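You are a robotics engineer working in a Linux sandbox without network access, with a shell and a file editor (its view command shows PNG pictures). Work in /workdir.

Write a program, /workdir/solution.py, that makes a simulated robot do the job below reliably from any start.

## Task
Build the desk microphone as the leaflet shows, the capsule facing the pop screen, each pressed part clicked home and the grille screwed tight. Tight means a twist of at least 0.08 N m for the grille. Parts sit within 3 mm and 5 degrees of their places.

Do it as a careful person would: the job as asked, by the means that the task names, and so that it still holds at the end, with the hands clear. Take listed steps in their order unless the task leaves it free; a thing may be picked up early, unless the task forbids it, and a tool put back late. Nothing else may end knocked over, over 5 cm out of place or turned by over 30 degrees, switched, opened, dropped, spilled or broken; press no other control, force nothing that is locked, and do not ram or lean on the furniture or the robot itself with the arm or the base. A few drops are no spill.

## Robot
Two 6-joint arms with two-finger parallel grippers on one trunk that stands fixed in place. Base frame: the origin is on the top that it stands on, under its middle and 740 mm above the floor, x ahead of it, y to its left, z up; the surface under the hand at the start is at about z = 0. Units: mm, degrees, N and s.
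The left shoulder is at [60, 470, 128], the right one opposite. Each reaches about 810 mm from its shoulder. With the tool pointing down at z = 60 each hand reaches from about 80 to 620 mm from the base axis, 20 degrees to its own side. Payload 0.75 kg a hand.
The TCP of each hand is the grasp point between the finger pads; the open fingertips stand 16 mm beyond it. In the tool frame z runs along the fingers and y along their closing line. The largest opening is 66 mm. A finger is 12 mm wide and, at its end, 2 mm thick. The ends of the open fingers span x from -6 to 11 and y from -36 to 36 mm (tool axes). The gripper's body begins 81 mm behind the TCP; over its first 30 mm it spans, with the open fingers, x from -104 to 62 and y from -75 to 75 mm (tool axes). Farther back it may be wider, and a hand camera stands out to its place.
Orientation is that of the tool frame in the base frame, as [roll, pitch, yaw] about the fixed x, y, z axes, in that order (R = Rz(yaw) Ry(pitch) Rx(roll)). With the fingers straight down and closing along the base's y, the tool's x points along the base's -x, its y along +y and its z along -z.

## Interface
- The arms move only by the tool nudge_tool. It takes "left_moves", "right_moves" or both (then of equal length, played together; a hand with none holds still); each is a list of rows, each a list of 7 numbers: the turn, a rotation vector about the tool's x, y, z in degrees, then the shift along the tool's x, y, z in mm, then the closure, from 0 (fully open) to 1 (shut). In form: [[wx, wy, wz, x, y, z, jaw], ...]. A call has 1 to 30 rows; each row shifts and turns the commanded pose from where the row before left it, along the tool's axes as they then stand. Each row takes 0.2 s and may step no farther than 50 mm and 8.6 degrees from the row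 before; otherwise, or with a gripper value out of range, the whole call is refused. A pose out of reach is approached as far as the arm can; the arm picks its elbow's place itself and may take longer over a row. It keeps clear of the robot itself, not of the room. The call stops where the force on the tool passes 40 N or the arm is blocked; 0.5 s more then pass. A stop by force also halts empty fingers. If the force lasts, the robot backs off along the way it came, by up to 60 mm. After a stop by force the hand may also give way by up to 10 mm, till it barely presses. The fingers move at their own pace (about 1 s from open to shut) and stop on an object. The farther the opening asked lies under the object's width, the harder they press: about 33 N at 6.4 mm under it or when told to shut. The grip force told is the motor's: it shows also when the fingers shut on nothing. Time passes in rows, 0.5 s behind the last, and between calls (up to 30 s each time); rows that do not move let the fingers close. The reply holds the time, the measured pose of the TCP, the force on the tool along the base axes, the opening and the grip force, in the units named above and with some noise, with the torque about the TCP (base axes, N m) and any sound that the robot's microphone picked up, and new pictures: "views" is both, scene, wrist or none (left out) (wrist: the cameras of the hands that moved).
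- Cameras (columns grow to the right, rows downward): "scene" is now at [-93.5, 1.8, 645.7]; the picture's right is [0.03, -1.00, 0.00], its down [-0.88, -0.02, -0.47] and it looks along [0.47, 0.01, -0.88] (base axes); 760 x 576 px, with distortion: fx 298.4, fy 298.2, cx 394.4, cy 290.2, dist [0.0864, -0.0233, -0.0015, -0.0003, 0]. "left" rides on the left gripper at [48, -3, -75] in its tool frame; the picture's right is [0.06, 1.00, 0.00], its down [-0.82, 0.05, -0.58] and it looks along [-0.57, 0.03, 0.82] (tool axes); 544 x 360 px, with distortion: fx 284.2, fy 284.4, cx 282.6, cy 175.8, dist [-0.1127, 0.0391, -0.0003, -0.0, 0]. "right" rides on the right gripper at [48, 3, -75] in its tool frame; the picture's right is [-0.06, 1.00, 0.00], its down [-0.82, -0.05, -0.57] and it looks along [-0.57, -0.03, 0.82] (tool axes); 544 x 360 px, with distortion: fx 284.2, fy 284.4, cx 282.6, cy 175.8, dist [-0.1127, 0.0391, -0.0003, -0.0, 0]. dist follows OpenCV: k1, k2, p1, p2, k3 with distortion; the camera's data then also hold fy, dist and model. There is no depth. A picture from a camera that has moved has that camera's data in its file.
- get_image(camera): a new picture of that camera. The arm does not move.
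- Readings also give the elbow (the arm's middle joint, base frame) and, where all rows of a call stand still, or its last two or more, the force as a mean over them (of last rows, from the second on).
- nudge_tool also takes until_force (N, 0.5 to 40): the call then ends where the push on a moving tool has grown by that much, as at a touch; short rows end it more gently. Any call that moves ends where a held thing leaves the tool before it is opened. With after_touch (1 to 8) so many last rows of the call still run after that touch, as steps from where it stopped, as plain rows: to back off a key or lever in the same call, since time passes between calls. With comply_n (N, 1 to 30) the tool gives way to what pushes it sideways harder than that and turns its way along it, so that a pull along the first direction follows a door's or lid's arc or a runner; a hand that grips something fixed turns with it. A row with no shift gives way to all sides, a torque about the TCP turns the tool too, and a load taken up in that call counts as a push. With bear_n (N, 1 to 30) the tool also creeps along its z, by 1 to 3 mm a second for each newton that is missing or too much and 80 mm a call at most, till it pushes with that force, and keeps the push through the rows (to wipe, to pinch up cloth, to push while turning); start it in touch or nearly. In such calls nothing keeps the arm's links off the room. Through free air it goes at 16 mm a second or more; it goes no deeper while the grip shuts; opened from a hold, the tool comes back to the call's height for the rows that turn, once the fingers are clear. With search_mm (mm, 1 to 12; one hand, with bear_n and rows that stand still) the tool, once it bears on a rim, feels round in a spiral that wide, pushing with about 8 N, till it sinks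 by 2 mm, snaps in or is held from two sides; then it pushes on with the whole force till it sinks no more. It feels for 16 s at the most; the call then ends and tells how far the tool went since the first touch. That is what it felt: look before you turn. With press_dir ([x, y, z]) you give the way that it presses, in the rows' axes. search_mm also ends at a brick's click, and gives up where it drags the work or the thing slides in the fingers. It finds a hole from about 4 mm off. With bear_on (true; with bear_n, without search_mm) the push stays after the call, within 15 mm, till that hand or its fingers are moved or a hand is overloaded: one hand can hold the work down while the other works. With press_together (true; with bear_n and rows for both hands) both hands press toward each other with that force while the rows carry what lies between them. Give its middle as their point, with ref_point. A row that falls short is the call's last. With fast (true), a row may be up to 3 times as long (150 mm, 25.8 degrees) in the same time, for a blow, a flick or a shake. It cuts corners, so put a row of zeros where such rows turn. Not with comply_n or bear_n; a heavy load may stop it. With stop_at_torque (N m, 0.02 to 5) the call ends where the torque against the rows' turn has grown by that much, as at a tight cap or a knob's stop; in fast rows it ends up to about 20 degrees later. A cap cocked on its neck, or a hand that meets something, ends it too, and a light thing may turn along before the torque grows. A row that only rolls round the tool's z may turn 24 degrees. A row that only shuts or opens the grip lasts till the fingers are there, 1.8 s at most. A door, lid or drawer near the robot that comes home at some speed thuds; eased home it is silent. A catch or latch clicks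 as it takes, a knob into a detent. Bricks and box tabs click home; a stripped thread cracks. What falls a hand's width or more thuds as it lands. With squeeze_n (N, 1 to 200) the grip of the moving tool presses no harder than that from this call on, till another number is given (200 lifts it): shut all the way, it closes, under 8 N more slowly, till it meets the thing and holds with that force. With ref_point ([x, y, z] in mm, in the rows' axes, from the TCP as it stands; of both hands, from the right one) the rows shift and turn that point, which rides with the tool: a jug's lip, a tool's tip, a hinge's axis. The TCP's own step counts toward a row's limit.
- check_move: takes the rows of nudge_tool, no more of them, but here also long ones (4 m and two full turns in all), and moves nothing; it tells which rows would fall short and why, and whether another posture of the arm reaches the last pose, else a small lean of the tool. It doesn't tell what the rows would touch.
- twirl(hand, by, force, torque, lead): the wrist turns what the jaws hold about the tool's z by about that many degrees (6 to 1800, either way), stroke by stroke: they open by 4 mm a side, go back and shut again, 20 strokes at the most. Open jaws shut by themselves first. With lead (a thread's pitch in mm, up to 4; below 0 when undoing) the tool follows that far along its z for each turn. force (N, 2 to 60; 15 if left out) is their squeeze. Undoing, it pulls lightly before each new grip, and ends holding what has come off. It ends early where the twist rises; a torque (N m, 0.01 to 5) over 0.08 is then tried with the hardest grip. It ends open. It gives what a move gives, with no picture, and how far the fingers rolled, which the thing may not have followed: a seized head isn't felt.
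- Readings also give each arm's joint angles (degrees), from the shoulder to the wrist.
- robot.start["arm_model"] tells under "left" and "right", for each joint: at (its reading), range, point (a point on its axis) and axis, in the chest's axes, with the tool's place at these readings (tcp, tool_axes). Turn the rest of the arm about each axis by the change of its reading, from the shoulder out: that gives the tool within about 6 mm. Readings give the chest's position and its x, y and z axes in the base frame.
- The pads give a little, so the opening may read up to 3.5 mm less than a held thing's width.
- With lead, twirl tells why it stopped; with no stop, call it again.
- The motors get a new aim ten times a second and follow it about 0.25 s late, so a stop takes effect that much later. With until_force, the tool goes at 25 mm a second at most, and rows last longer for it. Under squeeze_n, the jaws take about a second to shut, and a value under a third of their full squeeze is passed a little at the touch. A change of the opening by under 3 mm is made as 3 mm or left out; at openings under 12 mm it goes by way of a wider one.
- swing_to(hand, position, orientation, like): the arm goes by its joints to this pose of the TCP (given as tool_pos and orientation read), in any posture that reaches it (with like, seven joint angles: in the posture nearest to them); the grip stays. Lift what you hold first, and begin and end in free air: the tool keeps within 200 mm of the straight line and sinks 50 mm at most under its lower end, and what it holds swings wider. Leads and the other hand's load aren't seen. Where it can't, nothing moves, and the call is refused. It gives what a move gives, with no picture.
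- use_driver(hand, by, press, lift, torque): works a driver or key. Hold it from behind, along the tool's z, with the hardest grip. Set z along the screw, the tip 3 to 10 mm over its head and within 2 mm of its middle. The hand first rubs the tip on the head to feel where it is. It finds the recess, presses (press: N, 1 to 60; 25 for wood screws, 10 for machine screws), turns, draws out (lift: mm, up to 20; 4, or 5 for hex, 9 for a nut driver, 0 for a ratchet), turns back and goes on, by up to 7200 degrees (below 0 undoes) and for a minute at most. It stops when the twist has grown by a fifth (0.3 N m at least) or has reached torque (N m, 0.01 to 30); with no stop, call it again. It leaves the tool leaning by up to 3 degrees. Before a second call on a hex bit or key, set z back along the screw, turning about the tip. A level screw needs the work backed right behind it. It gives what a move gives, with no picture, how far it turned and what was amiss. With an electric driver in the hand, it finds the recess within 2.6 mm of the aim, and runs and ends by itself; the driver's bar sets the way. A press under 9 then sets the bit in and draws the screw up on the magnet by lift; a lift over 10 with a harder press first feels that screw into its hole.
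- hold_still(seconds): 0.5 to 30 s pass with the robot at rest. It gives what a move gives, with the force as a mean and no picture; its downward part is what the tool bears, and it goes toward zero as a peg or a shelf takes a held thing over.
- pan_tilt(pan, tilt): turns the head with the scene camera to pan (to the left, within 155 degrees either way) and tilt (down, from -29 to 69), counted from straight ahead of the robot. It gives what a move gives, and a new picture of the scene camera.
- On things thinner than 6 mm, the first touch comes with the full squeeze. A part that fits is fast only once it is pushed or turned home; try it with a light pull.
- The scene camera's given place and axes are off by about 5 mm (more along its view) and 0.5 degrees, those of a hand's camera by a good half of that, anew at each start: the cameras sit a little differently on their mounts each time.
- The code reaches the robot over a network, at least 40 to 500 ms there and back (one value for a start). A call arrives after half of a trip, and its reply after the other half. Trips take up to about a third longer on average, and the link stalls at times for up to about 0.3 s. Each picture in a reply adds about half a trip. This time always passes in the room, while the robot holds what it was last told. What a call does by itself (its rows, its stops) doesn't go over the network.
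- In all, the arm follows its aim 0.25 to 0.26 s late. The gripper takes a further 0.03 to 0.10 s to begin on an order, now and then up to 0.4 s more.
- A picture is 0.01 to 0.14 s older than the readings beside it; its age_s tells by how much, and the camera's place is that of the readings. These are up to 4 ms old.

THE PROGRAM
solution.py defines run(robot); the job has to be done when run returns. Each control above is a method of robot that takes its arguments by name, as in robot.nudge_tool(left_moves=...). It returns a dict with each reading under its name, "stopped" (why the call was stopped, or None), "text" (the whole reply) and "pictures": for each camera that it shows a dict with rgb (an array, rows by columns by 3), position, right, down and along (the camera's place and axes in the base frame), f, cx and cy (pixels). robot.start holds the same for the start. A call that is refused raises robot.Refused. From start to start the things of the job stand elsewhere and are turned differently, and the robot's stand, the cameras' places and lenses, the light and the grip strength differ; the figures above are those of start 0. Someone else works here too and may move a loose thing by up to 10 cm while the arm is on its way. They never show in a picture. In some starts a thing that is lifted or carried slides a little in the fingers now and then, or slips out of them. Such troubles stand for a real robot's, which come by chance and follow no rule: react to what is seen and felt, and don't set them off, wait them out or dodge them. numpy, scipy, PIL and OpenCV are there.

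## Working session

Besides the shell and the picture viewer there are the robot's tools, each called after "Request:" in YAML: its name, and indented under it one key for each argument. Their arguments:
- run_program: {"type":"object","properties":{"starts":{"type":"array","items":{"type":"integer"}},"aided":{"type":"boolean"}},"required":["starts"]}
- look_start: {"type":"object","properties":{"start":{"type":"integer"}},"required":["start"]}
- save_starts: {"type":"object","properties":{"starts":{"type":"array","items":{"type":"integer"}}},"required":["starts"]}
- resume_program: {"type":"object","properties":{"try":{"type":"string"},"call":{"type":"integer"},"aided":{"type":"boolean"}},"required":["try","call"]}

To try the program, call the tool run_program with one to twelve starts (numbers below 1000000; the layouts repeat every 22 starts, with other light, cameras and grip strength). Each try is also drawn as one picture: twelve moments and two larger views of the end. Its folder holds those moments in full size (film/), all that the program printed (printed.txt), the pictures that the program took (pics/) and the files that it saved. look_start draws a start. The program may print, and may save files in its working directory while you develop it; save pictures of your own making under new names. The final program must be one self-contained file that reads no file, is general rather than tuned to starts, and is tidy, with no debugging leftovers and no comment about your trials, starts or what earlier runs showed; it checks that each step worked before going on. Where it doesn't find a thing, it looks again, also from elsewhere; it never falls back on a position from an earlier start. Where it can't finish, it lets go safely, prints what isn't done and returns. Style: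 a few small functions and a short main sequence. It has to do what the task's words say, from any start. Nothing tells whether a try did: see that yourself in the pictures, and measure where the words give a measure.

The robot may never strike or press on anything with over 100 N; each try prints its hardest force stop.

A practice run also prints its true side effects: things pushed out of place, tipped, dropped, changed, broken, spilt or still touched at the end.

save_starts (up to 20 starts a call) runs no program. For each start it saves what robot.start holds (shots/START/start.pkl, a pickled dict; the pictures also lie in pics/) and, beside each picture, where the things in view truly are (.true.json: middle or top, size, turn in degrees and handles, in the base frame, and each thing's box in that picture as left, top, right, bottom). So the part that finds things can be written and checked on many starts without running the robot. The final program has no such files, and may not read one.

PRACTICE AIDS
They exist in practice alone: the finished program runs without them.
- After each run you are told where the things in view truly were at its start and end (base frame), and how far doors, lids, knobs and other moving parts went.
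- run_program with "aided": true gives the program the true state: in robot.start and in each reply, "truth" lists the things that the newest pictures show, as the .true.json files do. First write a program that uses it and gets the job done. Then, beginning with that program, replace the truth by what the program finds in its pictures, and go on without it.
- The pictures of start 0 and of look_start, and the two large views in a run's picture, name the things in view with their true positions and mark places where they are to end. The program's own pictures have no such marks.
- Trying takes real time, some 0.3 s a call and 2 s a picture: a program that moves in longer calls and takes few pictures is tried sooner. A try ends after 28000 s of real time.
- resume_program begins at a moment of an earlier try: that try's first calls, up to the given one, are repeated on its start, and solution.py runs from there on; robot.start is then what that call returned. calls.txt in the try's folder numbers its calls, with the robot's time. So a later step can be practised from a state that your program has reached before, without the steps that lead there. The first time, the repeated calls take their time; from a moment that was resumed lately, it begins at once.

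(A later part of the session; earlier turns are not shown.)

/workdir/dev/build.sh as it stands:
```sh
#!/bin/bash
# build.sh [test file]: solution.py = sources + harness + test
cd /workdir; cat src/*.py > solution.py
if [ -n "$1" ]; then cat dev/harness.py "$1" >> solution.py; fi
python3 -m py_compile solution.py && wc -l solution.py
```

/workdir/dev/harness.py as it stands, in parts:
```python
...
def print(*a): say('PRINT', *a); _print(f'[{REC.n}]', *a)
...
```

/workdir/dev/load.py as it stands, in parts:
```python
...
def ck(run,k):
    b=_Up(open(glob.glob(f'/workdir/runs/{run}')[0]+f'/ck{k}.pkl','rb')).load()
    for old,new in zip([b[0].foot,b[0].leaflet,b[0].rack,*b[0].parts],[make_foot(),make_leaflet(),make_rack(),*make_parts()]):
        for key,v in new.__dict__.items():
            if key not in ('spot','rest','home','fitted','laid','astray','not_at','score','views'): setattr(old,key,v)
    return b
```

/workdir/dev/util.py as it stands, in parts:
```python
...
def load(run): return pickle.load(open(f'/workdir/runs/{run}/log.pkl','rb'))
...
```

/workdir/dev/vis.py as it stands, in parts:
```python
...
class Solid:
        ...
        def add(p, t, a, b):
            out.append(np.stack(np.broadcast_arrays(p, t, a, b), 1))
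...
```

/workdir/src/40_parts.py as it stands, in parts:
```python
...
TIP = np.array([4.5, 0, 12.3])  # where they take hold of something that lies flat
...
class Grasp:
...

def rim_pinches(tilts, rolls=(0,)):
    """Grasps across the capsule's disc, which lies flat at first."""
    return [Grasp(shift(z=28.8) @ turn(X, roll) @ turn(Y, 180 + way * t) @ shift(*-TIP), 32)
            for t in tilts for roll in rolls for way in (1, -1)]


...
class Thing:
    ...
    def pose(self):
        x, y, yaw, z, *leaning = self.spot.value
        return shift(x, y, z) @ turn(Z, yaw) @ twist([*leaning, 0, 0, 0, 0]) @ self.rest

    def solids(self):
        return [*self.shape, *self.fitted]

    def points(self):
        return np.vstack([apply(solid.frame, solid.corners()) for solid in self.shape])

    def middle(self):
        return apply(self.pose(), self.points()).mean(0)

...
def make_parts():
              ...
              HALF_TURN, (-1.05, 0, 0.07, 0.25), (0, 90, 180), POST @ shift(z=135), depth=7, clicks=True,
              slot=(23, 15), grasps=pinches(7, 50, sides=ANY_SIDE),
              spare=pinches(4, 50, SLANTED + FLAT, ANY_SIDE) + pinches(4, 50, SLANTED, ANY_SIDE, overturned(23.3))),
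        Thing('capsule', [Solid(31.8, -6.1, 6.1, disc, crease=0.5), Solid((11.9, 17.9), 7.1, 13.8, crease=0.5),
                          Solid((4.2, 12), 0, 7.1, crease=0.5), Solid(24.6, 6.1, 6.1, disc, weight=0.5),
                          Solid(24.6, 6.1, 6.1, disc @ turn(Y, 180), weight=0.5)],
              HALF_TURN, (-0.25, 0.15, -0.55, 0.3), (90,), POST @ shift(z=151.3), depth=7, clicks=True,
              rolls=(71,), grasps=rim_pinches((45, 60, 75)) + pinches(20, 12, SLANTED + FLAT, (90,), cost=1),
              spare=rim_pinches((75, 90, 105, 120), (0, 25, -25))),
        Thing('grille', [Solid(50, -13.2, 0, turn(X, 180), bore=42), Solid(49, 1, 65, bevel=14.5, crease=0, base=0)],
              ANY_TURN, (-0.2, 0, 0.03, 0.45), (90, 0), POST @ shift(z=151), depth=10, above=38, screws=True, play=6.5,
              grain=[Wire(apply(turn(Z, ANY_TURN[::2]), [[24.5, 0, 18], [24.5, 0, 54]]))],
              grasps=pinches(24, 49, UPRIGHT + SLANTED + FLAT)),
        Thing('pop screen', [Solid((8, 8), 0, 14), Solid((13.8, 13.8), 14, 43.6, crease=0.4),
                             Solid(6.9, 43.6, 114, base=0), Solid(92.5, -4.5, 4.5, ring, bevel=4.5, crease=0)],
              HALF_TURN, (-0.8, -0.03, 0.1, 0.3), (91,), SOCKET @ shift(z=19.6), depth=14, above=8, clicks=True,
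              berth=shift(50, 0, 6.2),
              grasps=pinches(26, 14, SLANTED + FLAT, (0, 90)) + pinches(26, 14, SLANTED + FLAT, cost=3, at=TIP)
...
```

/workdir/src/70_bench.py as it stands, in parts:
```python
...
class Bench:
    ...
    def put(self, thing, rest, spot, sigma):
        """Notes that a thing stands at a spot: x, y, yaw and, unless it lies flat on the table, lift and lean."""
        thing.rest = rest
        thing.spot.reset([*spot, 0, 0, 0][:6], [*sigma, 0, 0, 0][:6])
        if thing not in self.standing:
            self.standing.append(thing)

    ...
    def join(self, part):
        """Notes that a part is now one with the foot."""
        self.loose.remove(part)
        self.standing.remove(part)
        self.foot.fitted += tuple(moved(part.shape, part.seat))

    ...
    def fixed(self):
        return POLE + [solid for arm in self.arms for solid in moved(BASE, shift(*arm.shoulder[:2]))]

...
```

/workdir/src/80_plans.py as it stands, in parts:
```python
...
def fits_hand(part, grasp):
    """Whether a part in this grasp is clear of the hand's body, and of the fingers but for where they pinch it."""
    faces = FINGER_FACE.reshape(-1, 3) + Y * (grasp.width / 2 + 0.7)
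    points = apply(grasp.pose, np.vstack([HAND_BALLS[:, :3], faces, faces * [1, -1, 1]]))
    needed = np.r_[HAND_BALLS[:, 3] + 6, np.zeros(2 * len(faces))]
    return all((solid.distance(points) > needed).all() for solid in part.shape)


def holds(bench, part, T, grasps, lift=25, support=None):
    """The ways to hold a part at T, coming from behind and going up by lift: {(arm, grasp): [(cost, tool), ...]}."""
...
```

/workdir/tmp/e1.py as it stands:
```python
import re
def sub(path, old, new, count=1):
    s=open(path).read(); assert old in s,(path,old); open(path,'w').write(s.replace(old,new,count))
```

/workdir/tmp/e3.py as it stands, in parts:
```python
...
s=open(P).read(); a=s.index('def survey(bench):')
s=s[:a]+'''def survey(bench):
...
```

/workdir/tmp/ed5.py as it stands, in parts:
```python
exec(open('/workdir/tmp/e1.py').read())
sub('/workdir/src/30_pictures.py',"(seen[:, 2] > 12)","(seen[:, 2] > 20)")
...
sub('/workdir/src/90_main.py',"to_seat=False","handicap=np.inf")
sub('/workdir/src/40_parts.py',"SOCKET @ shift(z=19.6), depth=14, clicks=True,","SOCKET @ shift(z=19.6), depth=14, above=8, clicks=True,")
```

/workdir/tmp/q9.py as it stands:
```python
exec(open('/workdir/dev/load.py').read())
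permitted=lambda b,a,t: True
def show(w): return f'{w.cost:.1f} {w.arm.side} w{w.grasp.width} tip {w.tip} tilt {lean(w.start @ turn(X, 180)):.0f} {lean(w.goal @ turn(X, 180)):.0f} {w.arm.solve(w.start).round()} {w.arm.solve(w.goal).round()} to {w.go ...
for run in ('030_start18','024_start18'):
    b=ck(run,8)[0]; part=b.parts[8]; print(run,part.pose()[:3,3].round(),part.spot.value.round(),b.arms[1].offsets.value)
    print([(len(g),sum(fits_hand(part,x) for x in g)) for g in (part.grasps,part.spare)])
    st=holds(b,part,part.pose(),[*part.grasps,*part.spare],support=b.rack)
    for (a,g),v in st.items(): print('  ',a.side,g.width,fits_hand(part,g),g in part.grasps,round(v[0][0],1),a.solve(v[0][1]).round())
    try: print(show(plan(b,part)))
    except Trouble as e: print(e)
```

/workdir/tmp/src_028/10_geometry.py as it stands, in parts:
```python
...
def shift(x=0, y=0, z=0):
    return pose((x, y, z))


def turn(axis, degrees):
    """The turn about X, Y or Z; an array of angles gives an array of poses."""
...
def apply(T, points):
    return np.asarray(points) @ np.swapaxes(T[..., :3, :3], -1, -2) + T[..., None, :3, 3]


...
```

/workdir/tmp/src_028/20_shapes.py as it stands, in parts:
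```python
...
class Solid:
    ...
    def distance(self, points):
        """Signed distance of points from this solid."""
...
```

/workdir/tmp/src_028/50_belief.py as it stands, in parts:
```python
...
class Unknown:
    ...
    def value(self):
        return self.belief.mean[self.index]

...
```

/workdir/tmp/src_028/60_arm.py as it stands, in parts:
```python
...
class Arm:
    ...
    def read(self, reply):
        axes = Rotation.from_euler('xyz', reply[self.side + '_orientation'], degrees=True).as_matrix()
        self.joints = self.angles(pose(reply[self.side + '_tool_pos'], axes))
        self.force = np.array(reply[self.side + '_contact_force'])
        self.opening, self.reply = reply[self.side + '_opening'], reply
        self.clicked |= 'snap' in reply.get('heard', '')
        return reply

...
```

View /workdir/tmp/a.png

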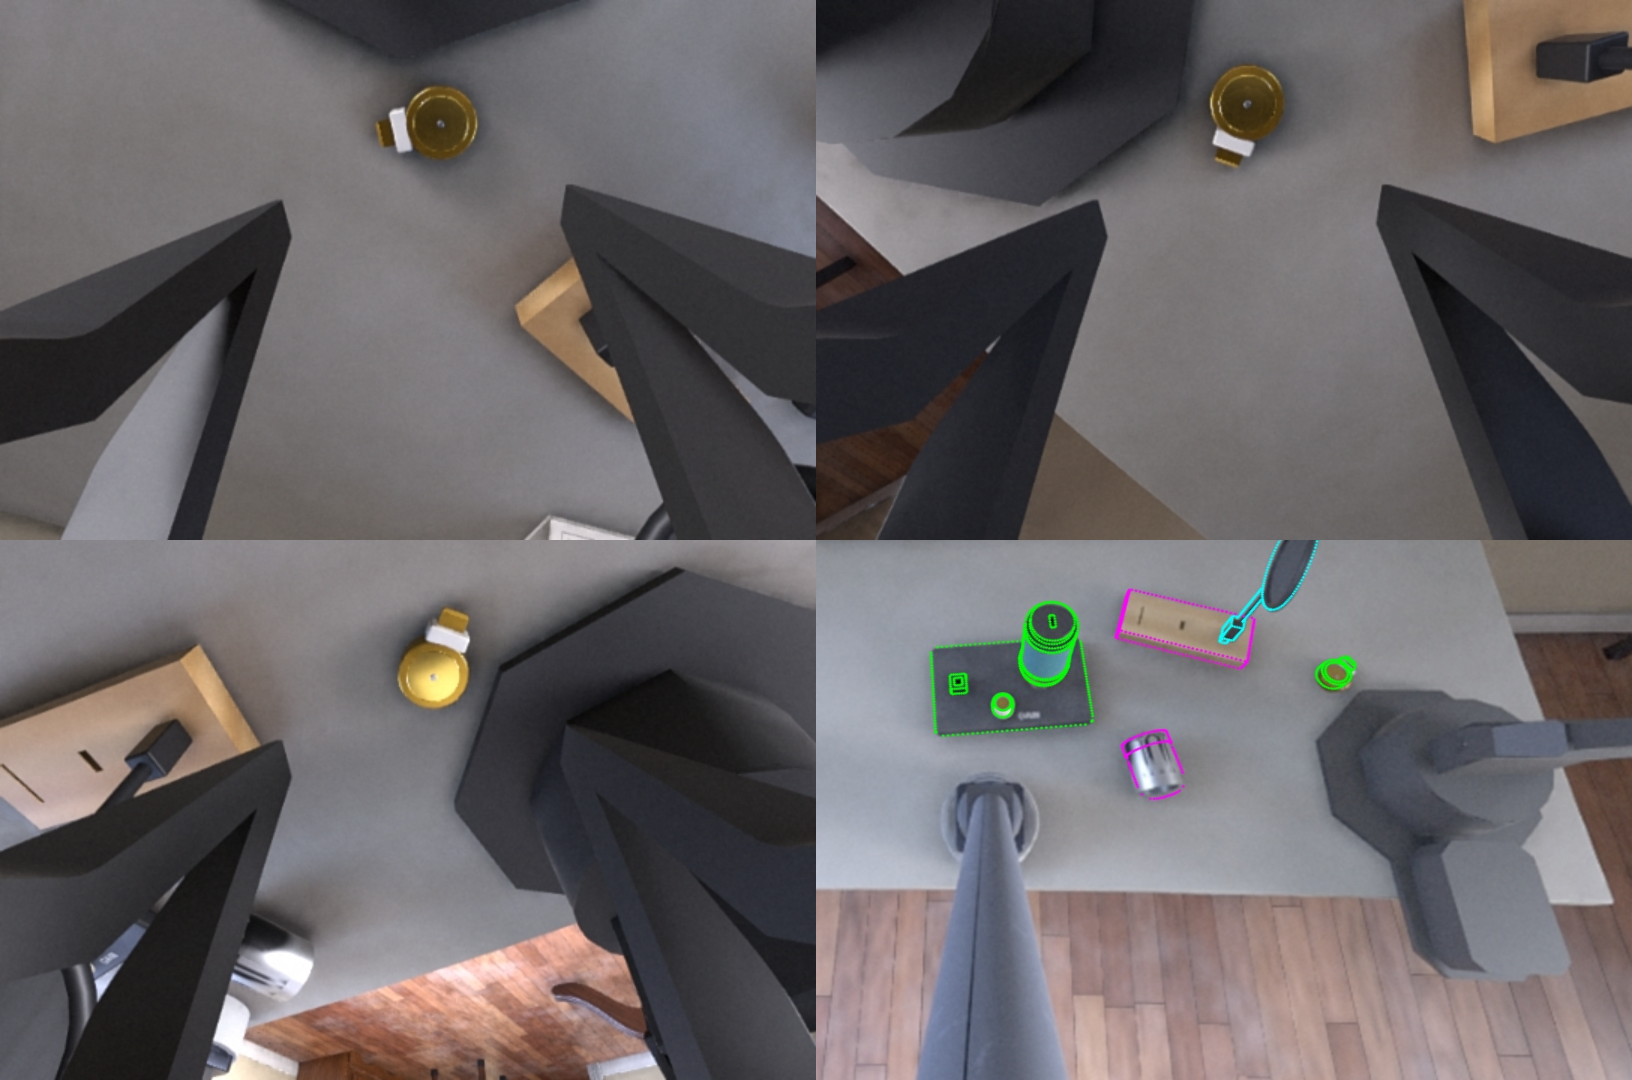

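```bash
cd /workdir; cat > tmp/ed6.py <<'E'
exec(open('/workdir/tmp/e1.py').read())
P='/workdir/src/40_parts.py'
sub(P,'''def rim_pinches(tilts, rolls=(0,)):
    """Grasps across the capsule's disc, which lies flat at first."""
    return [Grasp(shift(z=28.8) @ turn(X, roll) @ turn(Y, 180 + way * t) @ shift(*-TIP), 32)
''','''def rim_pinches(tilts, rolls=(0,), middle=28.8, width=32):
    """Grasps across the capsule's disc, which lies flat at first, or along the whole capsule."""
    return [Grasp(shift(z=middle) @ turn(X, roll) @ turn(Y, 180 + way * t) @ shift(*-TIP), width)
''')
sub(P,"spare=rim_pinches((75, 90, 105, 120), (0, 25, -25))),","""spare=rim_pinches((75, 90, 105, 120), (0, 25, -25))
              + rim_pinches((60, 75, 90, 105, 120), (90, -90), 22.3, 45)),""")
E
python3 tmp/ed6.py; python3 tmp/q9.py; python3 - <<'E'
import pickle
L=pickle.load(open('/workdir/dev/layouts.pkl','rb')); print(type(L),len(L)); x=L[0]; print(type(x)); print(x if not isinstance(x,dict) else list(x.items())[:3])
E
cat tmp/q4.py | head -40
```

```text
030_start18 [ 191. -422.    6.] [ 178. -404.  125.    0.    0.    0.] [ 0.99  0.54 -0.75 -2.39  0.9   0.84]
[(16, 16), (44, 44)]
   right 32 True False 11.8 [  4.  -5. 150.  21.  61.  21.]
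   right 45 True False 1.9 [ 30. -13. 152.   1.  56.  -4.]
   right 45 True False 1.9 [ 30. -13. 152.   1.  56.  -4.]
   right 45 True False 6.3 [ 28. -27. 160.   2.  46.  -6.]
   right 45 True False 6.3 [ 28. -27. 160.   2.  46.  -6.]
   right 45 True False 9.6 [ 31.   0. 143.   0.  66.  -3.]
   right 45 True False 9.6 [ 31.   0. 143.   0.  66.  -3.]
13.5 right w45 tip 90 tilt 15 15 [ 30. -13. 152.   1.  56.  -4.] [ 55.  33.  84.  18.  57. 107.] to [304. -27.  17.]
024_start18 [ 190. -422.    6.] [ 177. -404.  125.    0.    0.    0.] [ 0.85  0.53 -0.77 -2.44  0.93  0.6 ]
[(16, 16), (44, 44)]
   right 32 True False 14.2 [  4.  -5. 150.  21.  61.  22.]
   right 45 True False 2.2 [ 31. -13. 152.   1.  56.  -3.]
   right 45 True False 2.2 [ 31. -13. 152.   1.  56.  -3.]
   right 45 True False 7.6 [ 29. -27. 161.   2.  46.  -5.]
   right 45 True False 7.6 [ 29. -27. 161.   2.  46.  -5.]
   right 45 True False 9.2 [ 31.  -0. 143.   1.  66.  -2.]
   right 45 True False 9.2 [ 31.  -0. 143.   1.  66.  -2.]
13.4 right w45 tip 90 tilt 15 15 [ 31. -13. 152.   1.  56.  -3.] [56. 41. 69.  1. 84. -4.] to [324. -74.  17.]
<class 'list'> 22
<class 'dict'>
[('microphone foot', {'name': 'microphone foot', 'centre': [213.0, 25.0, 37.0], 'size': [180.0, 110.0, 74.0], 'yaw': 124.0, 'tilt': 0, 'foot_top_z': [0.0, 74.0], 'box': [345, 268, 432, 340]}), ('stem tube', {'name': 'stem tube', 'centre': [50.0, 201.0, 15.0], 'size': [22.0, 22.0, 29.0], 'yaw': 50.0, 'tilt': 0, 'foot_top_z': [0.0, 29.0], 'box': [294, 361, 310, 376]}), ('rubber damper', {'name': 'rubber damper', 'centre': [171.0, 181.0, 6.0], 'size': [38.0, 38.0, 12.0], 'yaw': -154.0, 'tilt': 0, 'foot_top_z': [0.0, 12.0], 'box': [312, 309, 330, 326]})]
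exec(open('/workdir/dev/load.py').read())
import time
permitted=lambda b,a,t: True
def show(w): return f'{w.cost:.1f} {w.arm.side[0]} w{w.grasp.width} z{w.grasp.pose[2,3]:.0f} tip {w.tip} tilt {lean(w.start @ turn(X, 180)):.0f} {lean(w.goal @ turn(X, 180)):.0f}'
rng=np.random.default_rng(int(sys.argv[2])); k=int(sys.argv[1])
for d in sorted(glob.glob('runs/02[234]*')):
    if not os.path.exists(f'{d}/ck{k}.pkl'): continue
    b=ck(os.path.basename(d),k)[0]; part=b.parts[k]; out=[]
    for a in b.arms: a.joints=PARKED.copy()
    if part not in b.standing: continue
    try: out.append(show(plan(b,part)))
    except Trouble as t: out.append('NONE')
    part.astray=True; rest=part.rests()[-1]
    for _ in range(2):
        while True:
            sp=[rng.uniform(60,350),rng.uniform(-300,300),rng.uniform(0,360)]
            b.put(part,rest,sp,[1,1,1])
            if min(s.distance(apply(part.pose(),part.points())).min() for s in b.fixed()+b.solids([part]))>20: break
        try: out.append(show(plan(b,part)))
        except Trouble as t: out.append(f'NONE {np.round(sp)}')
    print(d[-9:].replace('_start','_'),' | '.join(out),flush=True)
```

```bash
cd /workdir; python3 - <<'E'
exec(open('/workdir/tmp/e1.py').read())
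sub('/workdir/src/40_parts.py',"""spare=rim_pinches((75, 90, 105, 120), (0, 25, -25))
              + rim_pinches((60, 75, 90, 105, 120), (90, -90), 22.3, 45)),""","""spare=rim_pinches((75, 90, 105, 120), (0, 25)) + rim_pinches((75, 90, 105, 120), (90,), 22.3, 45)),""")
E
python3 tmp/q9.py | grep -v "^   "; cat > tmp/q10.py <<'E'
exec(open('/workdir/dev/load.py').read())
import time
permitted=lambda b,a,t: True
rng=np.random.default_rng(int(sys.argv[1])); seen=set(); tot=bad=0
for p in sorted(glob.glob('/workdir/runs/02[2-8]_*/ck0.pkl'))[::-1]:
    run=p.split('/')[-2]; n=int(run.split('start')[1])%22
    if n in seen or n%2!=int(sys.argv[1])%2: continue
    try: b=ck(run,0)[0]
    except Exception as e: continue
    seen.add(n); out=[]
    for k,part in enumerate(b.parts):
        if part not in b.standing: out.append(f'{k}:unseen'); b.standing.append(part); b.join(part); continue
        usable=[g for g in [*part.grasps,*part.spare] if fits_hand(part,g)]
        v0=part.spot.value.copy(); res=[]
        for trial in range(1 if part.berth is not None else 7):
            for _ in range(50):
                a=rng.uniform(0,7); d=rng.uniform(40,100)*(trial>0)
                b.put(part,part.rest,v0+[d*np.cos(a),d*np.sin(a),rng.uniform(-30,30)*(trial>0),0,0,0],[1,1,1])
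                P=apply(part.pose(),part.points())
                if trial==0 or P[:,0].min()>-60 and min(s.distance(P).min() for s in b.fixed()+b.solids([part]))>10: break
            st=holds(b,part,part.pose(),usable,support=b.rack); c=min([v[0][0] for v in st.values()],default=99)
            tot+=1; bad+=c==99
            if c>(8 if trial==0 else 14): out.append(f'{k}{"" if trial else "*"}:{c:.0f}@{part.middle()[:2].round().astype(int).tolist()}')
        b.put(part,part.rest,v0,[1,1,1]); b.join(part)
    print(n,*out,flush=True)
print(tot,bad)
E
(OMP_NUM_THREADS=1 python3 tmp/q10.py 0 > tmp/h4a.txt 2>&1 & OMP_NUM_THREADS=1 python3 tmp/q10.py 1 > tmp/h4b.txt 2>&1; wait); cat tmp/h4a.txt tmp/h4b.txt
```

```text
030_start18 [ 191. -422.    6.] [ 178. -404.  125.    0.    0.    0.] [ 0.99  0.54 -0.75 -2.39  0.9   0.84]
[(16, 16), (24, 24)]
13.5 right w45 tip 90 tilt 15 15 [ 30. -13. 152.   1.  56.  -4.] [ 55.  33.  84.  18.  57. 107.] to [304. -27.  17.]
024_start18 [ 190. -422.    6.] [ 177. -404.  125.    0.    0.    0.] [ 0.85  0.53 -0.77 -2.44  0.93  0.6 ]
[(16, 16), (24, 24)]
13.4 right w45 tip 90 tilt 15 15 [ 31. -13. 152.   1.  56.  -3.] [56. 41. 69.  1. 84. -4.] to [324. -74.  17.]
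2
0
10
8
6 7:17@[87, 143] 7:99@[68, 68]
20
18
14
4
12
16
715 1
1
19
9
7
13
21
17
15
11
5 0:99@[446, -225]
3 8:16@[63, -61]
715 1
```

```bash
cd /workdir; dev/build.sh dev/t5.py; grep -n "====" runs/030_start18/dev.txt
```

```text
1899 solution.py
2:[407 638] ==== 7 capsule deck
191:[553 895] ==== 8 capsule
```

Request:
resume_program:
  try: "runs/030_start18"
  call: 553
  aided: true

```text
start 18: the program ran to its end; ended at 897 s after 0 calls; force stops 1, the hardest at 43 N; side effects: none; picture: runs/031_start18/film.png
truly, at the start (base frame, mm): microphone foot middle [165.0, -23.0, 37.0], turned -85.0 degrees; stem tube middle [43.0, -100.0, 15.0], turned 119.0 degrees; rubber damper middle [16.0, 198.0, 6.0], turned -138.0 degrees; brass band middle [200.0, 125.0, 5.0], turned -9.0 degrees; body sleeve middle [110.0, 149.0, 32.0], turned -77.0 degrees; gain knob middle [306.0, -85.0, 9.0], turned 82.0 degrees; bottom cup middle [215.0, 261.0, 13.0], turned -130.0 degrees; circuit board middle [256.0, -182.0, 37.0], turned -106.0 degrees; capsule deck middle [102.0, -268.0, 12.0], turned 4.0 degrees; capsule middle [182.0, -406.0, 6.0], turned 128.0 degrees; grille middle [69.0, -176.0, 25.0], turned 10.0 degrees; pop screen middle [227.0, -283.0, 109.0], turned -106.0 degrees; microphone leaflet middle [488.0, 33.0, 133.0], turned -87.0 degrees; parts rack middle [240.0, -235.0, 10.0], turned -106.0 degrees
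truly, at the end (base frame, mm): microphone foot middle [158.0, -53.0, 37.0], turned -64.0 degrees; brass band middle [173.0, -85.0, 73.0], turned -56.0 degrees; body sleeve middle [358.0, -3.0, 25.0], turned -108.0 degrees; gain knob middle [124.0, -57.0, 29.0], turned 133.0 degrees; bottom cup middle [174.0, -85.0, 73.0], turned -63.0 degrees; circuit board middle [174.0, -85.0, 109.0], turned -63.0 degrees; capsule deck middle [424.0, -450.0, 12.0], turned 141.0 degrees; capsule middle [182.0, -406.0, 6.0], turned 128.0 degrees; grille middle [69.0, -176.0, 25.0], turned 10.0 degrees; pop screen middle [226.0, -284.0, 109.0], turned -106.0 degrees; parts rack middle [240.0, -236.0, 10.0], turned -106.0 degrees; microphone leaflet middle [548.0, 55.0, 133.0], turned -88.0 degrees
Traceback (most recent call last):
  File "solution.py", line 1810, in run
    try: main(REC)
         ~~~~^^^^^
  File "solution.py", line 1892, in main
    bench, k = restore(robot)
               ~~~~~~~^^^^^^^
  File "solution.py", line 1888, in restore
    raise Exception('no checkpoint')
Exception: no checkpoint

calls 0 time 897.1 cpu 2
```

Request:
run_program:
  starts: [40,36,47,48,49,55,56,57,59,60,61,65]
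  aided: true

```text
start 40: the program ran to its end; ended at 1338 s after 694 calls; force stops 0; side effects: none; picture: runs/032_start40/film.png
truly, at the start (base frame, mm): microphone foot middle [165.0, -23.0, 37.0], turned -85.0 degrees; stem tube middle [43.0, -100.0, 15.0], turned 119.0 degrees; rubber damper middle [16.0, 198.0, 6.0], turned -138.0 degrees; brass band middle [200.0, 125.0, 5.0], turned -9.0 degrees; body sleeve middle [110.0, 149.0, 32.0], turned -77.0 degrees; gain knob middle [306.0, -85.0, 9.0], turned 82.0 degrees; bottom cup middle [215.0, 261.0, 13.0], turned -130.0 degrees; circuit board middle [256.0, -182.0, 37.0], turned -106.0 degrees; capsule deck middle [102.0, -268.0, 12.0], turned 4.0 degrees; capsule middle [182.0, -406.0, 6.0], turned 128.0 degrees; grille middle [69.0, -176.0, 25.0], turned 10.0 degrees; pop screen middle [227.0, -283.0, 109.0], turned -106.0 degrees; microphone leaflet middle [488.0, 33.0, 133.0], turned -87.0 degrees; parts rack middle [240.0, -235.0, 10.0], turned -106.0 degrees
truly, at the end (base frame, mm): microphone foot middle [166.0, -24.0, 37.0], turned -86.0 degrees; stem tube middle [169.0, -58.0, 33.0], turned 118.0 degrees; brass band middle [169.0, -59.0, 73.0], turned 27.0 degrees; body sleeve middle [168.0, -59.0, 110.0], turned -77.0 degrees; gain knob middle [134.0, -14.0, 29.0], turned 104.0 degrees; bottom cup middle [169.0, -59.0, 73.0], turned -86.0 degrees; capsule deck middle [169.0, -59.0, 147.0], turned -86.0 degrees; capsule middle [169.0, -59.0, 174.0], turned 94.0 degrees; grille middle [169.0, -59.0, 184.0], turned -175.0 degrees; pop screen middle [162.0, 36.0, 122.0], turned -87.0 degrees; parts rack middle [240.0, -235.0, 10.0], turned -106.0 degrees
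[645] Trying again: the foot is not where it was.
calls 694 time 1338.1 cpu 185

start 36: the program ran to its end; ended at 1286 s after 687 calls; force stops 0; side effects: none; picture: runs/032_start36/film.png
truly, at the start (base frame, mm): microphone foot middle [181.0, 30.0, 37.0], turned -5.0 degrees; stem tube middle [47.0, -214.0, 15.0], turned -55.0 degrees; rubber damper middle [318.0, 54.0, 6.0], turned -116.0 degrees; brass band middle [38.0, 198.0, 5.0], turned -3.0 degrees; body sleeve middle [273.0, 189.0, 32.0], turned -122.0 degrees; gain knob middle [112.0, -273.0, 9.0], turned 6.0 degrees; bottom cup middle [227.0, 376.0, 13.0], turned 130.0 degrees; circuit board middle [263.0, -174.0, 37.0], turned -107.0 degrees; capsule deck middle [10.0, -122.0, 12.0], turned -37.0 degrees; capsule middle [354.0, -199.0, 6.0], turned 100.0 degrees; grille middle [-19.0, -297.0, 25.0], turned -30.0 degrees; pop screen middle [232.0, -274.0, 109.0], turned -107.0 degrees; microphone leaflet middle [507.0, 28.0, 133.0], turned -88.0 degrees; parts rack middle [247.0, -226.0, 10.0], turned -107.0 degrees
truly, at the end (base frame, mm): microphone foot middle [182.0, 32.0, 37.0], turned -3.0 degrees; brass band middle [218.0, 30.0, 73.0], turned 19.0 degrees; body sleeve middle [217.0, 30.0, 110.0], turned -139.0 degrees; gain knob middle [169.0, 1.0, 29.0], turned 21.0 degrees; capsule deck middle [217.0, 30.0, 147.0], turned -3.0 degrees; grille middle [217.0, 30.0, 184.0], turned -122.0 degrees; pop screen middle [123.0, 36.0, 122.0], turned -4.0 degrees; parts rack middle [246.0, -227.0, 10.0], turned -107.0 degrees
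[204] Trying again: the bottom cup is not where it was.
calls 687 time 1286.0 cpu 194

start 47: the program ran to its end; ended at 1128 s after 676 calls; force stops 0; side effects: none; picture: runs/032_start47/film.png
truly, at the start (base frame, mm): microphone foot middle [175.0, -56.0, 37.0], turned -96.0 degrees; stem tube middle [50.0, 319.0, 15.0], turned -58.0 degrees; rubber damper middle [30.0, 163.0, 6.0], turned 54.0 degrees; brass band middle [134.0, 247.0, 5.0], turned 54.0 degrees; body sleeve middle [294.0, 97.0, 32.0], turned 169.0 degrees; gain knob middle [-6.0, -308.0, 9.0], turned -125.0 degrees; bottom cup middle [139.0, 106.0, 13.0], turned -172.0 degrees; circuit board middle [242.0, -234.0, 37.0], turned -107.0 degrees; capsule deck middle [305.0, -82.0, 12.0], turned 154.0 degrees; capsule middle [3.0, -119.0, 6.0], turned 173.0 degrees; grille middle [62.0, -245.0, 25.0], turned 12.0 degrees; pop screen middle [212.0, -335.0, 109.0], turned -107.0 degrees; microphone leaflet middle [480.0, 25.0, 133.0], turned -88.0 degrees; parts rack middle [226.0, -287.0, 10.0], turned -107.0 degrees
truly, at the end (base frame, mm): microphone foot middle [175.0, -56.0, 37.0], turned -96.0 degrees; brass band middle [171.0, -91.0, 73.0], turned 25.0 degrees; body sleeve middle [172.0, -91.0, 110.0], turned 140.0 degrees; gain knob middle [144.0, -41.0, 29.0], turned -120.0 degrees; bottom cup middle [171.0, -91.0, 73.0], turned -96.0 degrees; circuit board middle [171.0, -91.0, 109.0], turned -96.0 degrees; capsule deck middle [171.0, -91.0, 147.0], turned 85.0 degrees; capsule middle [171.0, -91.0, 174.0], turned -95.0 degrees; grille middle [177.0, -252.0, 32.0], turned -49.0 degrees; pop screen middle [181.0, 4.0, 122.0], turned -96.0 degrees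; parts rack middle [225.0, -288.0, 10.0], turned -106.0 degrees
[354] Trying again: the brass band slipped out of the fingers.
[576] Trying again: the grille slipped out of the fingers.
[594] Trying again: no hand can take the grille further.
calls 676 time 1127.7 cpu 234

start 48: the program ran to its end; ended at 1502 s after 841 calls; force stops 0; side effects: none; picture: runs/032_start48/film.png
truly, at the start (base frame, mm): microphone foot middle [106.0, 122.0, 37.0], turned -1.0 degrees; stem tube middle [221.0, 268.0, 15.0], turned -178.0 degrees; rubber damper middle [304.0, 300.0, 6.0], turned 95.0 degrees; brass band middle [25.0, 248.0, 5.0], turned 110.0 degrees; body sleeve middle [289.0, 134.0, 32.0], turned 129.0 degrees; gain knob middle [-10.0, -103.0, 9.0], turned 162.0 degrees; bottom cup middle [312.0, 53.0, 13.0], turned -164.0 degrees; circuit board middle [210.0, -264.0, 37.0], turned -104.0 degrees; capsule deck middle [63.0, -89.0, 12.0], turned 71.0 degrees; capsule middle [37.0, -266.0, 6.0], turned 54.0 degrees; grille middle [248.0, -173.0, 25.0], turned 105.0 degrees; pop screen middle [185.0, -366.0, 109.0], turned -104.0 degrees; parts rack middle [197.0, -317.0, 10.0], turned -104.0 degrees
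truly, at the end (base frame, mm): microphone foot middle [107.0, 123.0, 37.0], turned 0.0 degrees; stem tube middle [142.0, 123.0, 33.0], turned 154.0 degrees; rubber damper middle [141.0, 124.0, 53.0], turned 55.0 degrees; brass band middle [142.0, 123.0, 73.0], turned 127.0 degrees; body sleeve middle [142.0, 124.0, 110.0], turned 101.0 degrees; gain knob middle [95.0, 91.0, 29.0], turned 179.0 degrees; bottom cup middle [142.0, 123.0, 73.0], turned -179.0 degrees; capsule deck middle [142.0, 123.0, 147.0], turned 0.0 degrees; grille middle [142.0, 123.0, 184.0], turned -180.0 degrees; pop screen middle [47.0, 123.0, 122.0], turned -1.0 degrees; parts rack middle [196.0, -319.0, 10.0], turned -104.0 degrees
[280] Trying again: the right arm does not reach far enough.
[414] Trying again: the brass band slipped out of the fingers.
calls 841 time 1501.5 cpu 239

start 49: the program ran to its end; ended at 1292 s after 768 calls; force stops 0; side effects: none; picture: runs/032_start49/film.png
truly, at the start (base frame, mm): microphone foot middle [136.0, -16.0, 37.0], turned -90.0 degrees; stem tube middle [315.0, -156.0, 15.0], turned -103.0 degrees; rubber damper middle [160.0, 233.0, 6.0], turned 119.0 degrees; brass band middle [311.0, 14.0, 5.0], turned 148.0 degrees; body sleeve middle [307.0, 134.0, 32.0], turned 1.0 degrees; gain knob middle [345.0, -249.0, 9.0], turned 95.0 degrees; bottom cup middle [418.0, 223.0, 13.0], turned 6.0 degrees; circuit board middle [269.0, -235.0, 37.0], turned -89.0 degrees; capsule deck middle [236.0, -159.0, 12.0], turned -174.0 degrees; capsule middle [5.0, -117.0, 6.0], turned 130.0 degrees; grille middle [156.0, -264.0, 25.0], turned -115.0 degrees; pop screen middle [271.0, -340.0, 109.0], turned -89.0 degrees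; microphone leaflet middle [478.0, -40.0, 133.0], turned -90.0 degrees; parts rack middle [270.0, -290.0, 10.0], turned -89.0 degrees
truly, at the end (base frame, mm): microphone foot middle [142.0, -22.0, 37.0], turned -97.0 degrees; brass band middle [138.0, -57.0, 73.0], turned 129.0 degrees; body sleeve middle [137.0, -57.0, 110.0], turned -37.0 degrees; gain knob middle [112.0, -6.0, 29.0], turned 86.0 degrees; bottom cup middle [138.0, -57.0, 73.0], turned -97.0 degrees; capsule deck middle [138.0, -57.0, 147.0], turned -97.0 degrees; grille middle [138.0, -57.0, 184.0], turned -51.0 degrees; pop screen middle [149.0, 38.0, 122.0], turned -97.0 degrees; parts rack middle [268.0, -291.0, 10.0], turned -88.0 degrees
calls 768 time 1292.0 cpu 179

start 55: the program ran to its end; ended at 1085 s after 648 calls; force stops 0; side effects: none; picture: runs/032_start55/film.png
truly, at the start (base frame, mm): microphone foot middle [174.0, -52.0, 37.0], turned -84.0 degrees; stem tube middle [220.0, 83.0, 15.0], turned -8.0 degrees; rubber damper middle [161.0, 225.0, 6.0], turned 34.0 degrees; brass band middle [343.0, 258.0, 5.0], turned 48.0 degrees; body sleeve middle [214.0, 143.0, 32.0], turned 96.0 degrees; gain knob middle [76.0, -116.0, 9.0], turned -167.0 degrees; bottom cup middle [109.0, 122.0, 13.0], turned 59.0 degrees; circuit board middle [298.0, -244.0, 37.0], turned -89.0 degrees; capsule deck middle [306.0, 130.0, 12.0], turned -112.0 degrees; capsule middle [339.0, -114.0, 6.0], turned 12.0 degrees; grille middle [294.0, -19.0, 25.0], turned -37.0 degrees; pop screen middle [301.0, -349.0, 109.0], turned -89.0 degrees; microphone leaflet middle [481.0, -12.0, 133.0], turned -88.0 degrees; parts rack middle [299.0, -299.0, 10.0], turned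 -89.0 degrees
truly, at the end (base frame, mm): microphone foot middle [176.0, -53.0, 37.0], turned -86.0 degrees; stem tube middle [179.0, -88.0, 33.0], turned -9.0 degrees; brass band middle [179.0, -89.0, 73.0], turned -7.0 degrees; body sleeve middle [178.0, -89.0, 110.0], turned 75.0 degrees; gain knob middle [143.0, -44.0, 29.0], turned -160.0 degrees; bottom cup middle [178.0, -88.0, 73.0], turned 94.0 degrees; capsule deck middle [178.0, -88.0, 147.0], turned -86.0 degrees; capsule middle [178.0, -88.0, 174.0], turned -86.0 degrees; grille middle [178.0, -88.0, 184.0], turned 167.0 degrees; pop screen middle [172.0, 7.0, 122.0], turned -86.0 degrees; parts rack middle [299.0, -300.0, 10.0], turned -89.0 degrees
calls 648 time 1085.3 cpu 155

start 56: the program ran to its end; ended at 1092 s after 621 calls; force stops 0; side effects: none; picture: runs/032_start56/film.png
truly, at the start (base frame, mm): microphone foot middle [175.0, 66.0, 37.0], turned -171.0 degrees; stem tube middle [302.0, 33.0, 15.0], turned -107.0 degrees; rubber damper middle [338.0, 253.0, 6.0], turned 21.0 degrees; brass band middle [198.0, 182.0, 5.0], turned -88.0 degrees; body sleeve middle [180.0, 318.0, 32.0], turned -3.0 degrees; gain knob middle [257.0, -52.0, 9.0], turned -81.0 degrees; bottom cup middle [291.0, 341.0, 13.0], turned -96.0 degrees; circuit board middle [202.0, -151.0, 37.0], turned -83.0 degrees; capsule deck middle [58.0, -269.0, 12.0], turned -27.0 degrees; capsule middle [321.0, -61.0, 6.0], turned 176.0 degrees; grille middle [17.0, -178.0, 25.0], turned -107.0 degrees; pop screen middle [215.0, -256.0, 109.0], turned -83.0 degrees; microphone leaflet middle [508.0, 155.0, 133.0], turned -90.0 degrees; parts rack middle [209.0, -206.0, 10.0],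 turned -83.0 degrees
truly, at the end (base frame, mm): microphone foot middle [175.0, 66.0, 37.0], turned -171.0 degrees; brass band middle [140.0, 61.0, 73.0], turned -101.0 degrees; body sleeve middle [141.0, 61.0, 110.0], turned -33.0 degrees; gain knob middle [182.0, 100.0, 29.0], turned -90.0 degrees; capsule deck middle [141.0, 60.0, 147.0], turned 10.0 degrees; grille middle [141.0, 60.0, 184.0], turned -18.0 degrees; pop screen middle [234.0, 76.0, 122.0], turned -171.0 degrees; parts rack middle [208.0, -207.0, 10.0], turned -82.0 degrees; microphone leaflet middle [508.0, 155.0, 133.0], turned -90.0 degrees
calls 621 time 1091.4 cpu 150

start 57: the program ran to its end; ended at 1648 s after 1035 calls; force stops 0; side effects: none; picture: runs/032_start57/film.png
truly, at the start (base frame, mm): microphone foot middle [172.0, 7.0, 37.0], turned -29.0 degrees; stem tube middle [88.0, -160.0, 15.0], turned 16.0 degrees; rubber damper middle [149.0, 342.0, 6.0], turned 71.0 degrees; brass band middle [21.0, 179.0, 5.0], turned -28.0 degrees; body sleeve middle [325.0, 25.0, 32.0], turned 172.0 degrees; gain knob middle [324.0, -235.0, 9.0], turned -163.0 degrees; bottom cup middle [141.0, 190.0, 13.0], turned -86.0 degrees; circuit board middle [247.0, -148.0, 37.0], turned -96.0 degrees; capsule deck middle [27.0, -268.0, 12.0], turned 152.0 degrees; capsule middle [345.0, -118.0, 6.0], turned -84.0 degrees; grille middle [377.0, -319.0, 25.0], turned -146.0 degrees; pop screen middle [236.0, -253.0, 109.0], turned -96.0 degrees; microphone leaflet middle [493.0, -41.0, 133.0], turned -88.0 degrees; parts rack middle [241.0, -203.0, 10.0], turned -96.0 degrees
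truly, at the end (base frame, mm): microphone foot middle [172.0, 7.0, 37.0], turned -29.0 degrees; stem tube middle [202.0, -10.0, 33.0], turned 18.0 degrees; rubber damper middle [202.0, -10.0, 53.0], turned 14.0 degrees; brass band middle [203.0, -10.0, 73.0], turned 1.0 degrees; body sleeve middle [202.0, -10.0, 110.0], turned 159.0 degrees; gain knob middle [146.0, -15.0, 29.0], turned -180.0 degrees; bottom cup middle [202.0, -10.0, 73.0], turned -29.0 degrees; capsule deck middle [202.0, -10.0, 147.0], turned 151.0 degrees; grille middle [202.0, -10.0, 184.0], turned -11.0 degrees; pop screen middle [119.0, 36.0, 122.0], turned -26.0 degrees; parts rack middle [241.0, -205.0, 10.0], turned -96.0 degrees
[195] Trying again: the bottom cup slipped out of the fingers.
[817] Trying again: the pop screen does not go onto its seat.
[978] Trying again: the pop screen does not go onto its seat.
calls 1035 time 1648.4 cpu 287

start 59: the program ran to its end; ended at 1352 s after 816 calls; force stops 0; side effects: none; picture: runs/032_start59/film.png
truly, at the start (base frame, mm): microphone foot middle [212.0, 1.0, 37.0], turned -95.0 degrees; stem tube middle [38.0, -91.0, 15.0], turned -23.0 degrees; rubber damper middle [312.0, 157.0, 6.0], turned -166.0 degrees; brass band middle [36.0, 256.0, 5.0], turned -18.0 degrees; body sleeve middle [322.0, -34.0, 32.0], turned -17.0 degrees; gain knob middle [44.0, -148.0, 9.0], turned -9.0 degrees; bottom cup middle [119.0, 233.0, 13.0], turned 24.0 degrees; circuit board middle [257.0, -211.0, 37.0], turned -88.0 degrees; capsule deck middle [371.0, -292.0, 12.0], turned -84.0 degrees; capsule middle [140.0, -142.0, 6.0], turned 170.0 degrees; grille middle [11.0, -217.0, 25.0], turned 4.0 degrees; pop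 screen middle [260.0, -315.0, 109.0], turned -88.0 degrees; parts rack middle [258.0, -265.0, 10.0], turned -88.0 degrees
truly, at the end (base frame, mm): microphone foot middle [210.0, 0.0, 37.0], turned -97.0 degrees; stem tube middle [206.0, -35.0, 33.0], turned -38.0 degrees; brass band middle [206.0, -34.0, 73.0], turned -7.0 degrees; body sleeve middle [205.0, -35.0, 110.0], turned -6.0 degrees; gain knob middle [180.0, 16.0, 29.0], turned -23.0 degrees; bottom cup middle [206.0, -35.0, 73.0], turned 83.0 degrees; circuit board middle [206.0, -35.0, 109.0], turned -97.0 degrees; capsule deck middle [206.0, -35.0, 147.0], turned -98.0 degrees; capsule middle [206.0, -35.0, 174.0], turned -97.0 degrees; grille middle [206.0, -35.0, 184.0], turned -139.0 degrees; pop screen middle [218.0, 60.0, 122.0], turned -96.0 degrees; parts rack middle [257.0, -267.0, 10.0], turned -88.0 degrees
[199] Trying again: the bottom cup is not where it was.
[774] Trying again: the pop screen does not go onto its seat.
calls 816 time 1352.0 cpu 197

start 60: the program ran to its end; ended at 1809 s after 1064 calls; force stops 0; side effects: none; picture: runs/032_start60/film.png
truly, at the start (base frame, mm): microphone foot middle [186.0, -6.0, 37.0], turned -86.0 degrees; stem tube middle [285.0, -54.0, 15.0], turned -61.0 degrees; rubber damper middle [300.0, 18.0, 6.0], turned 67.0 degrees; brass band middle [199.0, 183.0, 5.0], turned -73.0 degrees; body sleeve middle [123.0, 141.0, 32.0], turned -94.0 degrees; gain knob middle [286.0, -132.0, 9.0], turned -128.0 degrees; bottom cup middle [186.0, 360.0, 13.0], turned -123.0 degrees; circuit board middle [289.0, -197.0, 37.0], turned -106.0 degrees; capsule deck middle [387.0, -403.0, 12.0], turned 37.0 degrees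; capsule middle [0.0, -165.0, 6.0], turned 97.0 degrees; grille middle [107.0, -289.0, 25.0], turned -96.0 degrees; pop screen middle [260.0, -298.0, 109.0], turned -106.0 degrees; parts rack middle [274.0, -250.0, 10.0], turned -106.0 degrees
truly, at the end (base frame, mm): microphone foot middle [180.0, -9.0, 37.0], turned -89.0 degrees; brass band middle [180.0, -44.0, 73.0], turned -125.0 degrees; body sleeve middle [180.0, -44.0, 110.0], turned -99.0 degrees; gain knob middle [148.0, 3.0, 29.0], turned -117.0 degrees; bottom cup middle [180.0, -44.0, 73.0], turned -88.0 degrees; capsule deck middle [180.0, -44.0, 147.0], turned 90.0 degrees; capsule middle [180.0, -44.0, 174.0], turned 92.0 degrees; grille middle [180.0, -44.0, 184.0], turned -165.0 degrees; pop screen middle [179.0, 51.0, 122.0], turned -86.0 degrees; parts rack middle [272.0, -253.0, 10.0], turned -106.0 degrees
[792] Trying again: the pop screen does not go onto its seat.
[925] Trying again: the pop screen does not go onto its seat.
calls 1064 time 1808.6 cpu 317

start 61: the program ran to its end; ended at 1377 s after 707 calls; force stops 0; side effects: none; picture: runs/032_start61/film.png
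truly, at the start (base frame, mm): microphone foot middle [219.0, 0.0, 37.0], turned 88.0 degrees; stem tube middle [421.0, 275.0, 15.0], turned 80.0 degrees; rubber damper middle [93.0, 163.0, 6.0], turned 114.0 degrees; brass band middle [202.0, 365.0, 5.0], turned -3.0 degrees; body sleeve middle [242.0, 194.0, 32.0], turned -29.0 degrees; gain knob middle [-17.0, -228.0, 9.0], turned 101.0 degrees; bottom cup middle [287.0, 371.0, 13.0], turned -137.0 degrees; circuit board middle [270.0, -148.0, 37.0], turned -67.0 degrees; capsule deck middle [41.0, -136.0, 12.0], turned 90.0 degrees; capsule middle [33.0, -291.0, 6.0], turned -33.0 degrees; grille middle [166.0, -242.0, 25.0], turned -22.0 degrees; pop screen middle [310.0, -245.0, 109.0], turned -67.0 degrees; parts rack middle [291.0, -199.0, 10.0], turned -67.0 degrees
truly, at the end (base frame, mm): microphone foot middle [220.0, 0.0, 37.0], turned 89.0 degrees; stem tube middle [221.0, 35.0, 33.0], turned 28.0 degrees; brass band middle [221.0, 35.0, 73.0], turned -40.0 degrees; body sleeve middle [221.0, 35.0, 110.0], turned -53.0 degrees; gain knob middle [252.0, -12.0, 29.0], turned 68.0 degrees; capsule deck middle [221.0, 35.0, 147.0], turned 88.0 degrees; grille middle [221.0, 35.0, 184.0], turned -19.0 degrees; pop screen middle [219.0, -60.0, 122.0], turned -91.0 degrees; parts rack middle [290.0, -200.0, 10.0], turned -67.0 degrees
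calls 707 time 1377.0 cpu 170

start 65: the program ran to its end; ended at 1324 s after 698 calls; force stops 0; side effects: none; picture: runs/032_start65/film.png
truly, at the start (base frame, mm): microphone foot middle [119.0, -36.0, 37.0], turned 86.0 degrees; stem tube middle [14.0, 166.0, 15.0], turned -118.0 degrees; rubber damper middle [165.0, 275.0, 6.0], turned -168.0 degrees; brass band middle [252.0, -11.0, 5.0], turned 105.0 degrees; body sleeve middle [6.0, 240.0, 32.0], turned 95.0 degrees; gain knob middle [288.0, -111.0, 9.0], turned 18.0 degrees; bottom cup middle [177.0, 183.0, 13.0], turned -97.0 degrees; circuit board middle [194.0, -221.0, 37.0], turned -124.0 degrees; capsule deck middle [-39.0, -104.0, 12.0], turned -35.0 degrees; capsule middle [230.0, -99.0, 6.0], turned 29.0 degrees; grille middle [26.0, -269.0, 25.0], turned 87.0 degrees; pop screen middle [136.0, -308.0, 109.0], turned -124.0 degrees; microphone leaflet middle [432.0, 81.0, 133.0], turned -86.0 degrees; parts rack middle [164.0, -267.0, 10.0], turned -124.0 degrees
truly, at the end (base frame, mm): microphone foot middle [120.0, -37.0, 37.0], turned 85.0 degrees; brass band middle [123.0, -2.0, 73.0], turned 98.0 degrees; body sleeve middle [123.0, -2.0, 110.0], turned 120.0 degrees; gain knob middle [151.0, -51.0, 29.0], turned 2.0 degrees; capsule deck middle [123.0, -2.0, 147.0], turned -95.0 degrees; grille middle [123.0, -2.0, 184.0], turned -43.0 degrees; pop screen middle [116.0, -96.0, 122.0], turned 85.0 degrees; parts rack middle [164.0, -268.0, 10.0], turned -124.0 degrees
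calls 698 time 1323.7 cpu 183
```

```bash
cd /workdir; python3 dev/brief.py 032_start47 9 70 | cut -c1-230
```

```text
[554 830] ==== 9 grille
[554 830] LOCATE grille
[557 837] INSPECT grille
[561 843] placed grille [ 34. -249. 25.] lean 90 miss 5
fit183 look grille 0.42 -0.4 -0.0 0.0 0.0 -0.1 -0.1
[563 843] plan 4.7 right w49 tip None tilt 38 55 [ 70. 11. 126. 19. 77. -132.] [ 99. 12. 99. -55. 90. -67.] to [166. -88. 187.]
[563 843] PICK grille
fit184 look grille 0.49 -0.0 0.0 0.1 -0.5 -0.6 -1.0
[572 866] grip 0 -> 48.6 31.9
fit185 chec grille 0.47 -0.0 -0.1 -0.0 -0.5 0.4 -0.4 /0.51 /0.52 /0.42 /0.43
[574 870] FIT_ON grille
[576 874] STOPPED stopped in row 13 (right hand): the held thing left the tool; the commanded pose is now the measured one
[576 874] PRINT Trying again: the grille slipped out of the fingers.
[578 876] LOCATE grille
[582 885] doubt rack 0.24 miss 7
[586 905] INSPECT grille
[594 931] placed grille [154. -53. 43.] lean 90 miss 168!!
fit190 look grille 0.44 -0.2 -0.0 0.0 0.0 -0.1 0.2
[594 931] PRINT Trying again: no hand can take the grille further.
[594 931] LOCATE grille
[597 964] doubt grille 0.04 miss 168!!
[597 964] INSPECT grille
[605 986] placed grille [176. -88. 152.] lean 0 miss 164!!
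fit191 look grille 0.39 0.0 -0.0 0.0 -0.1 0.0 -0.0
[605 986] seated True home False [ 0. 0. -0. -0.47 0.44 0.99]
[605 986] seated True home False [ 0. 0. -0. -0.47 0.44 0.99]
[605 986] SCREW_DOWN grille
fit192 look foot 0.65 0.0 0.0 -0.0 -0.5 0.4 0.1
fit193 look grille 0.23 -0.0 -0.0 0.0 0.1 0.0 -0.1
[624 1041] twirl [178.1, -94.2, 202.5] the twist at the wrist rose to the torque asked for 0.0
fit194 look foot 0.67 -0.0 -0.0 0.1 -0.1 -0.1 -0.0
fit195 look grille 0.30 0.4 0.3 0.0 1.2 -1.4 0.3
[626 1043] JOINED grille {'centre': [177.0, -252.0, 32.0], 'size': [50.0, 50.0, 65.0], 'yaw': -49.0}
```

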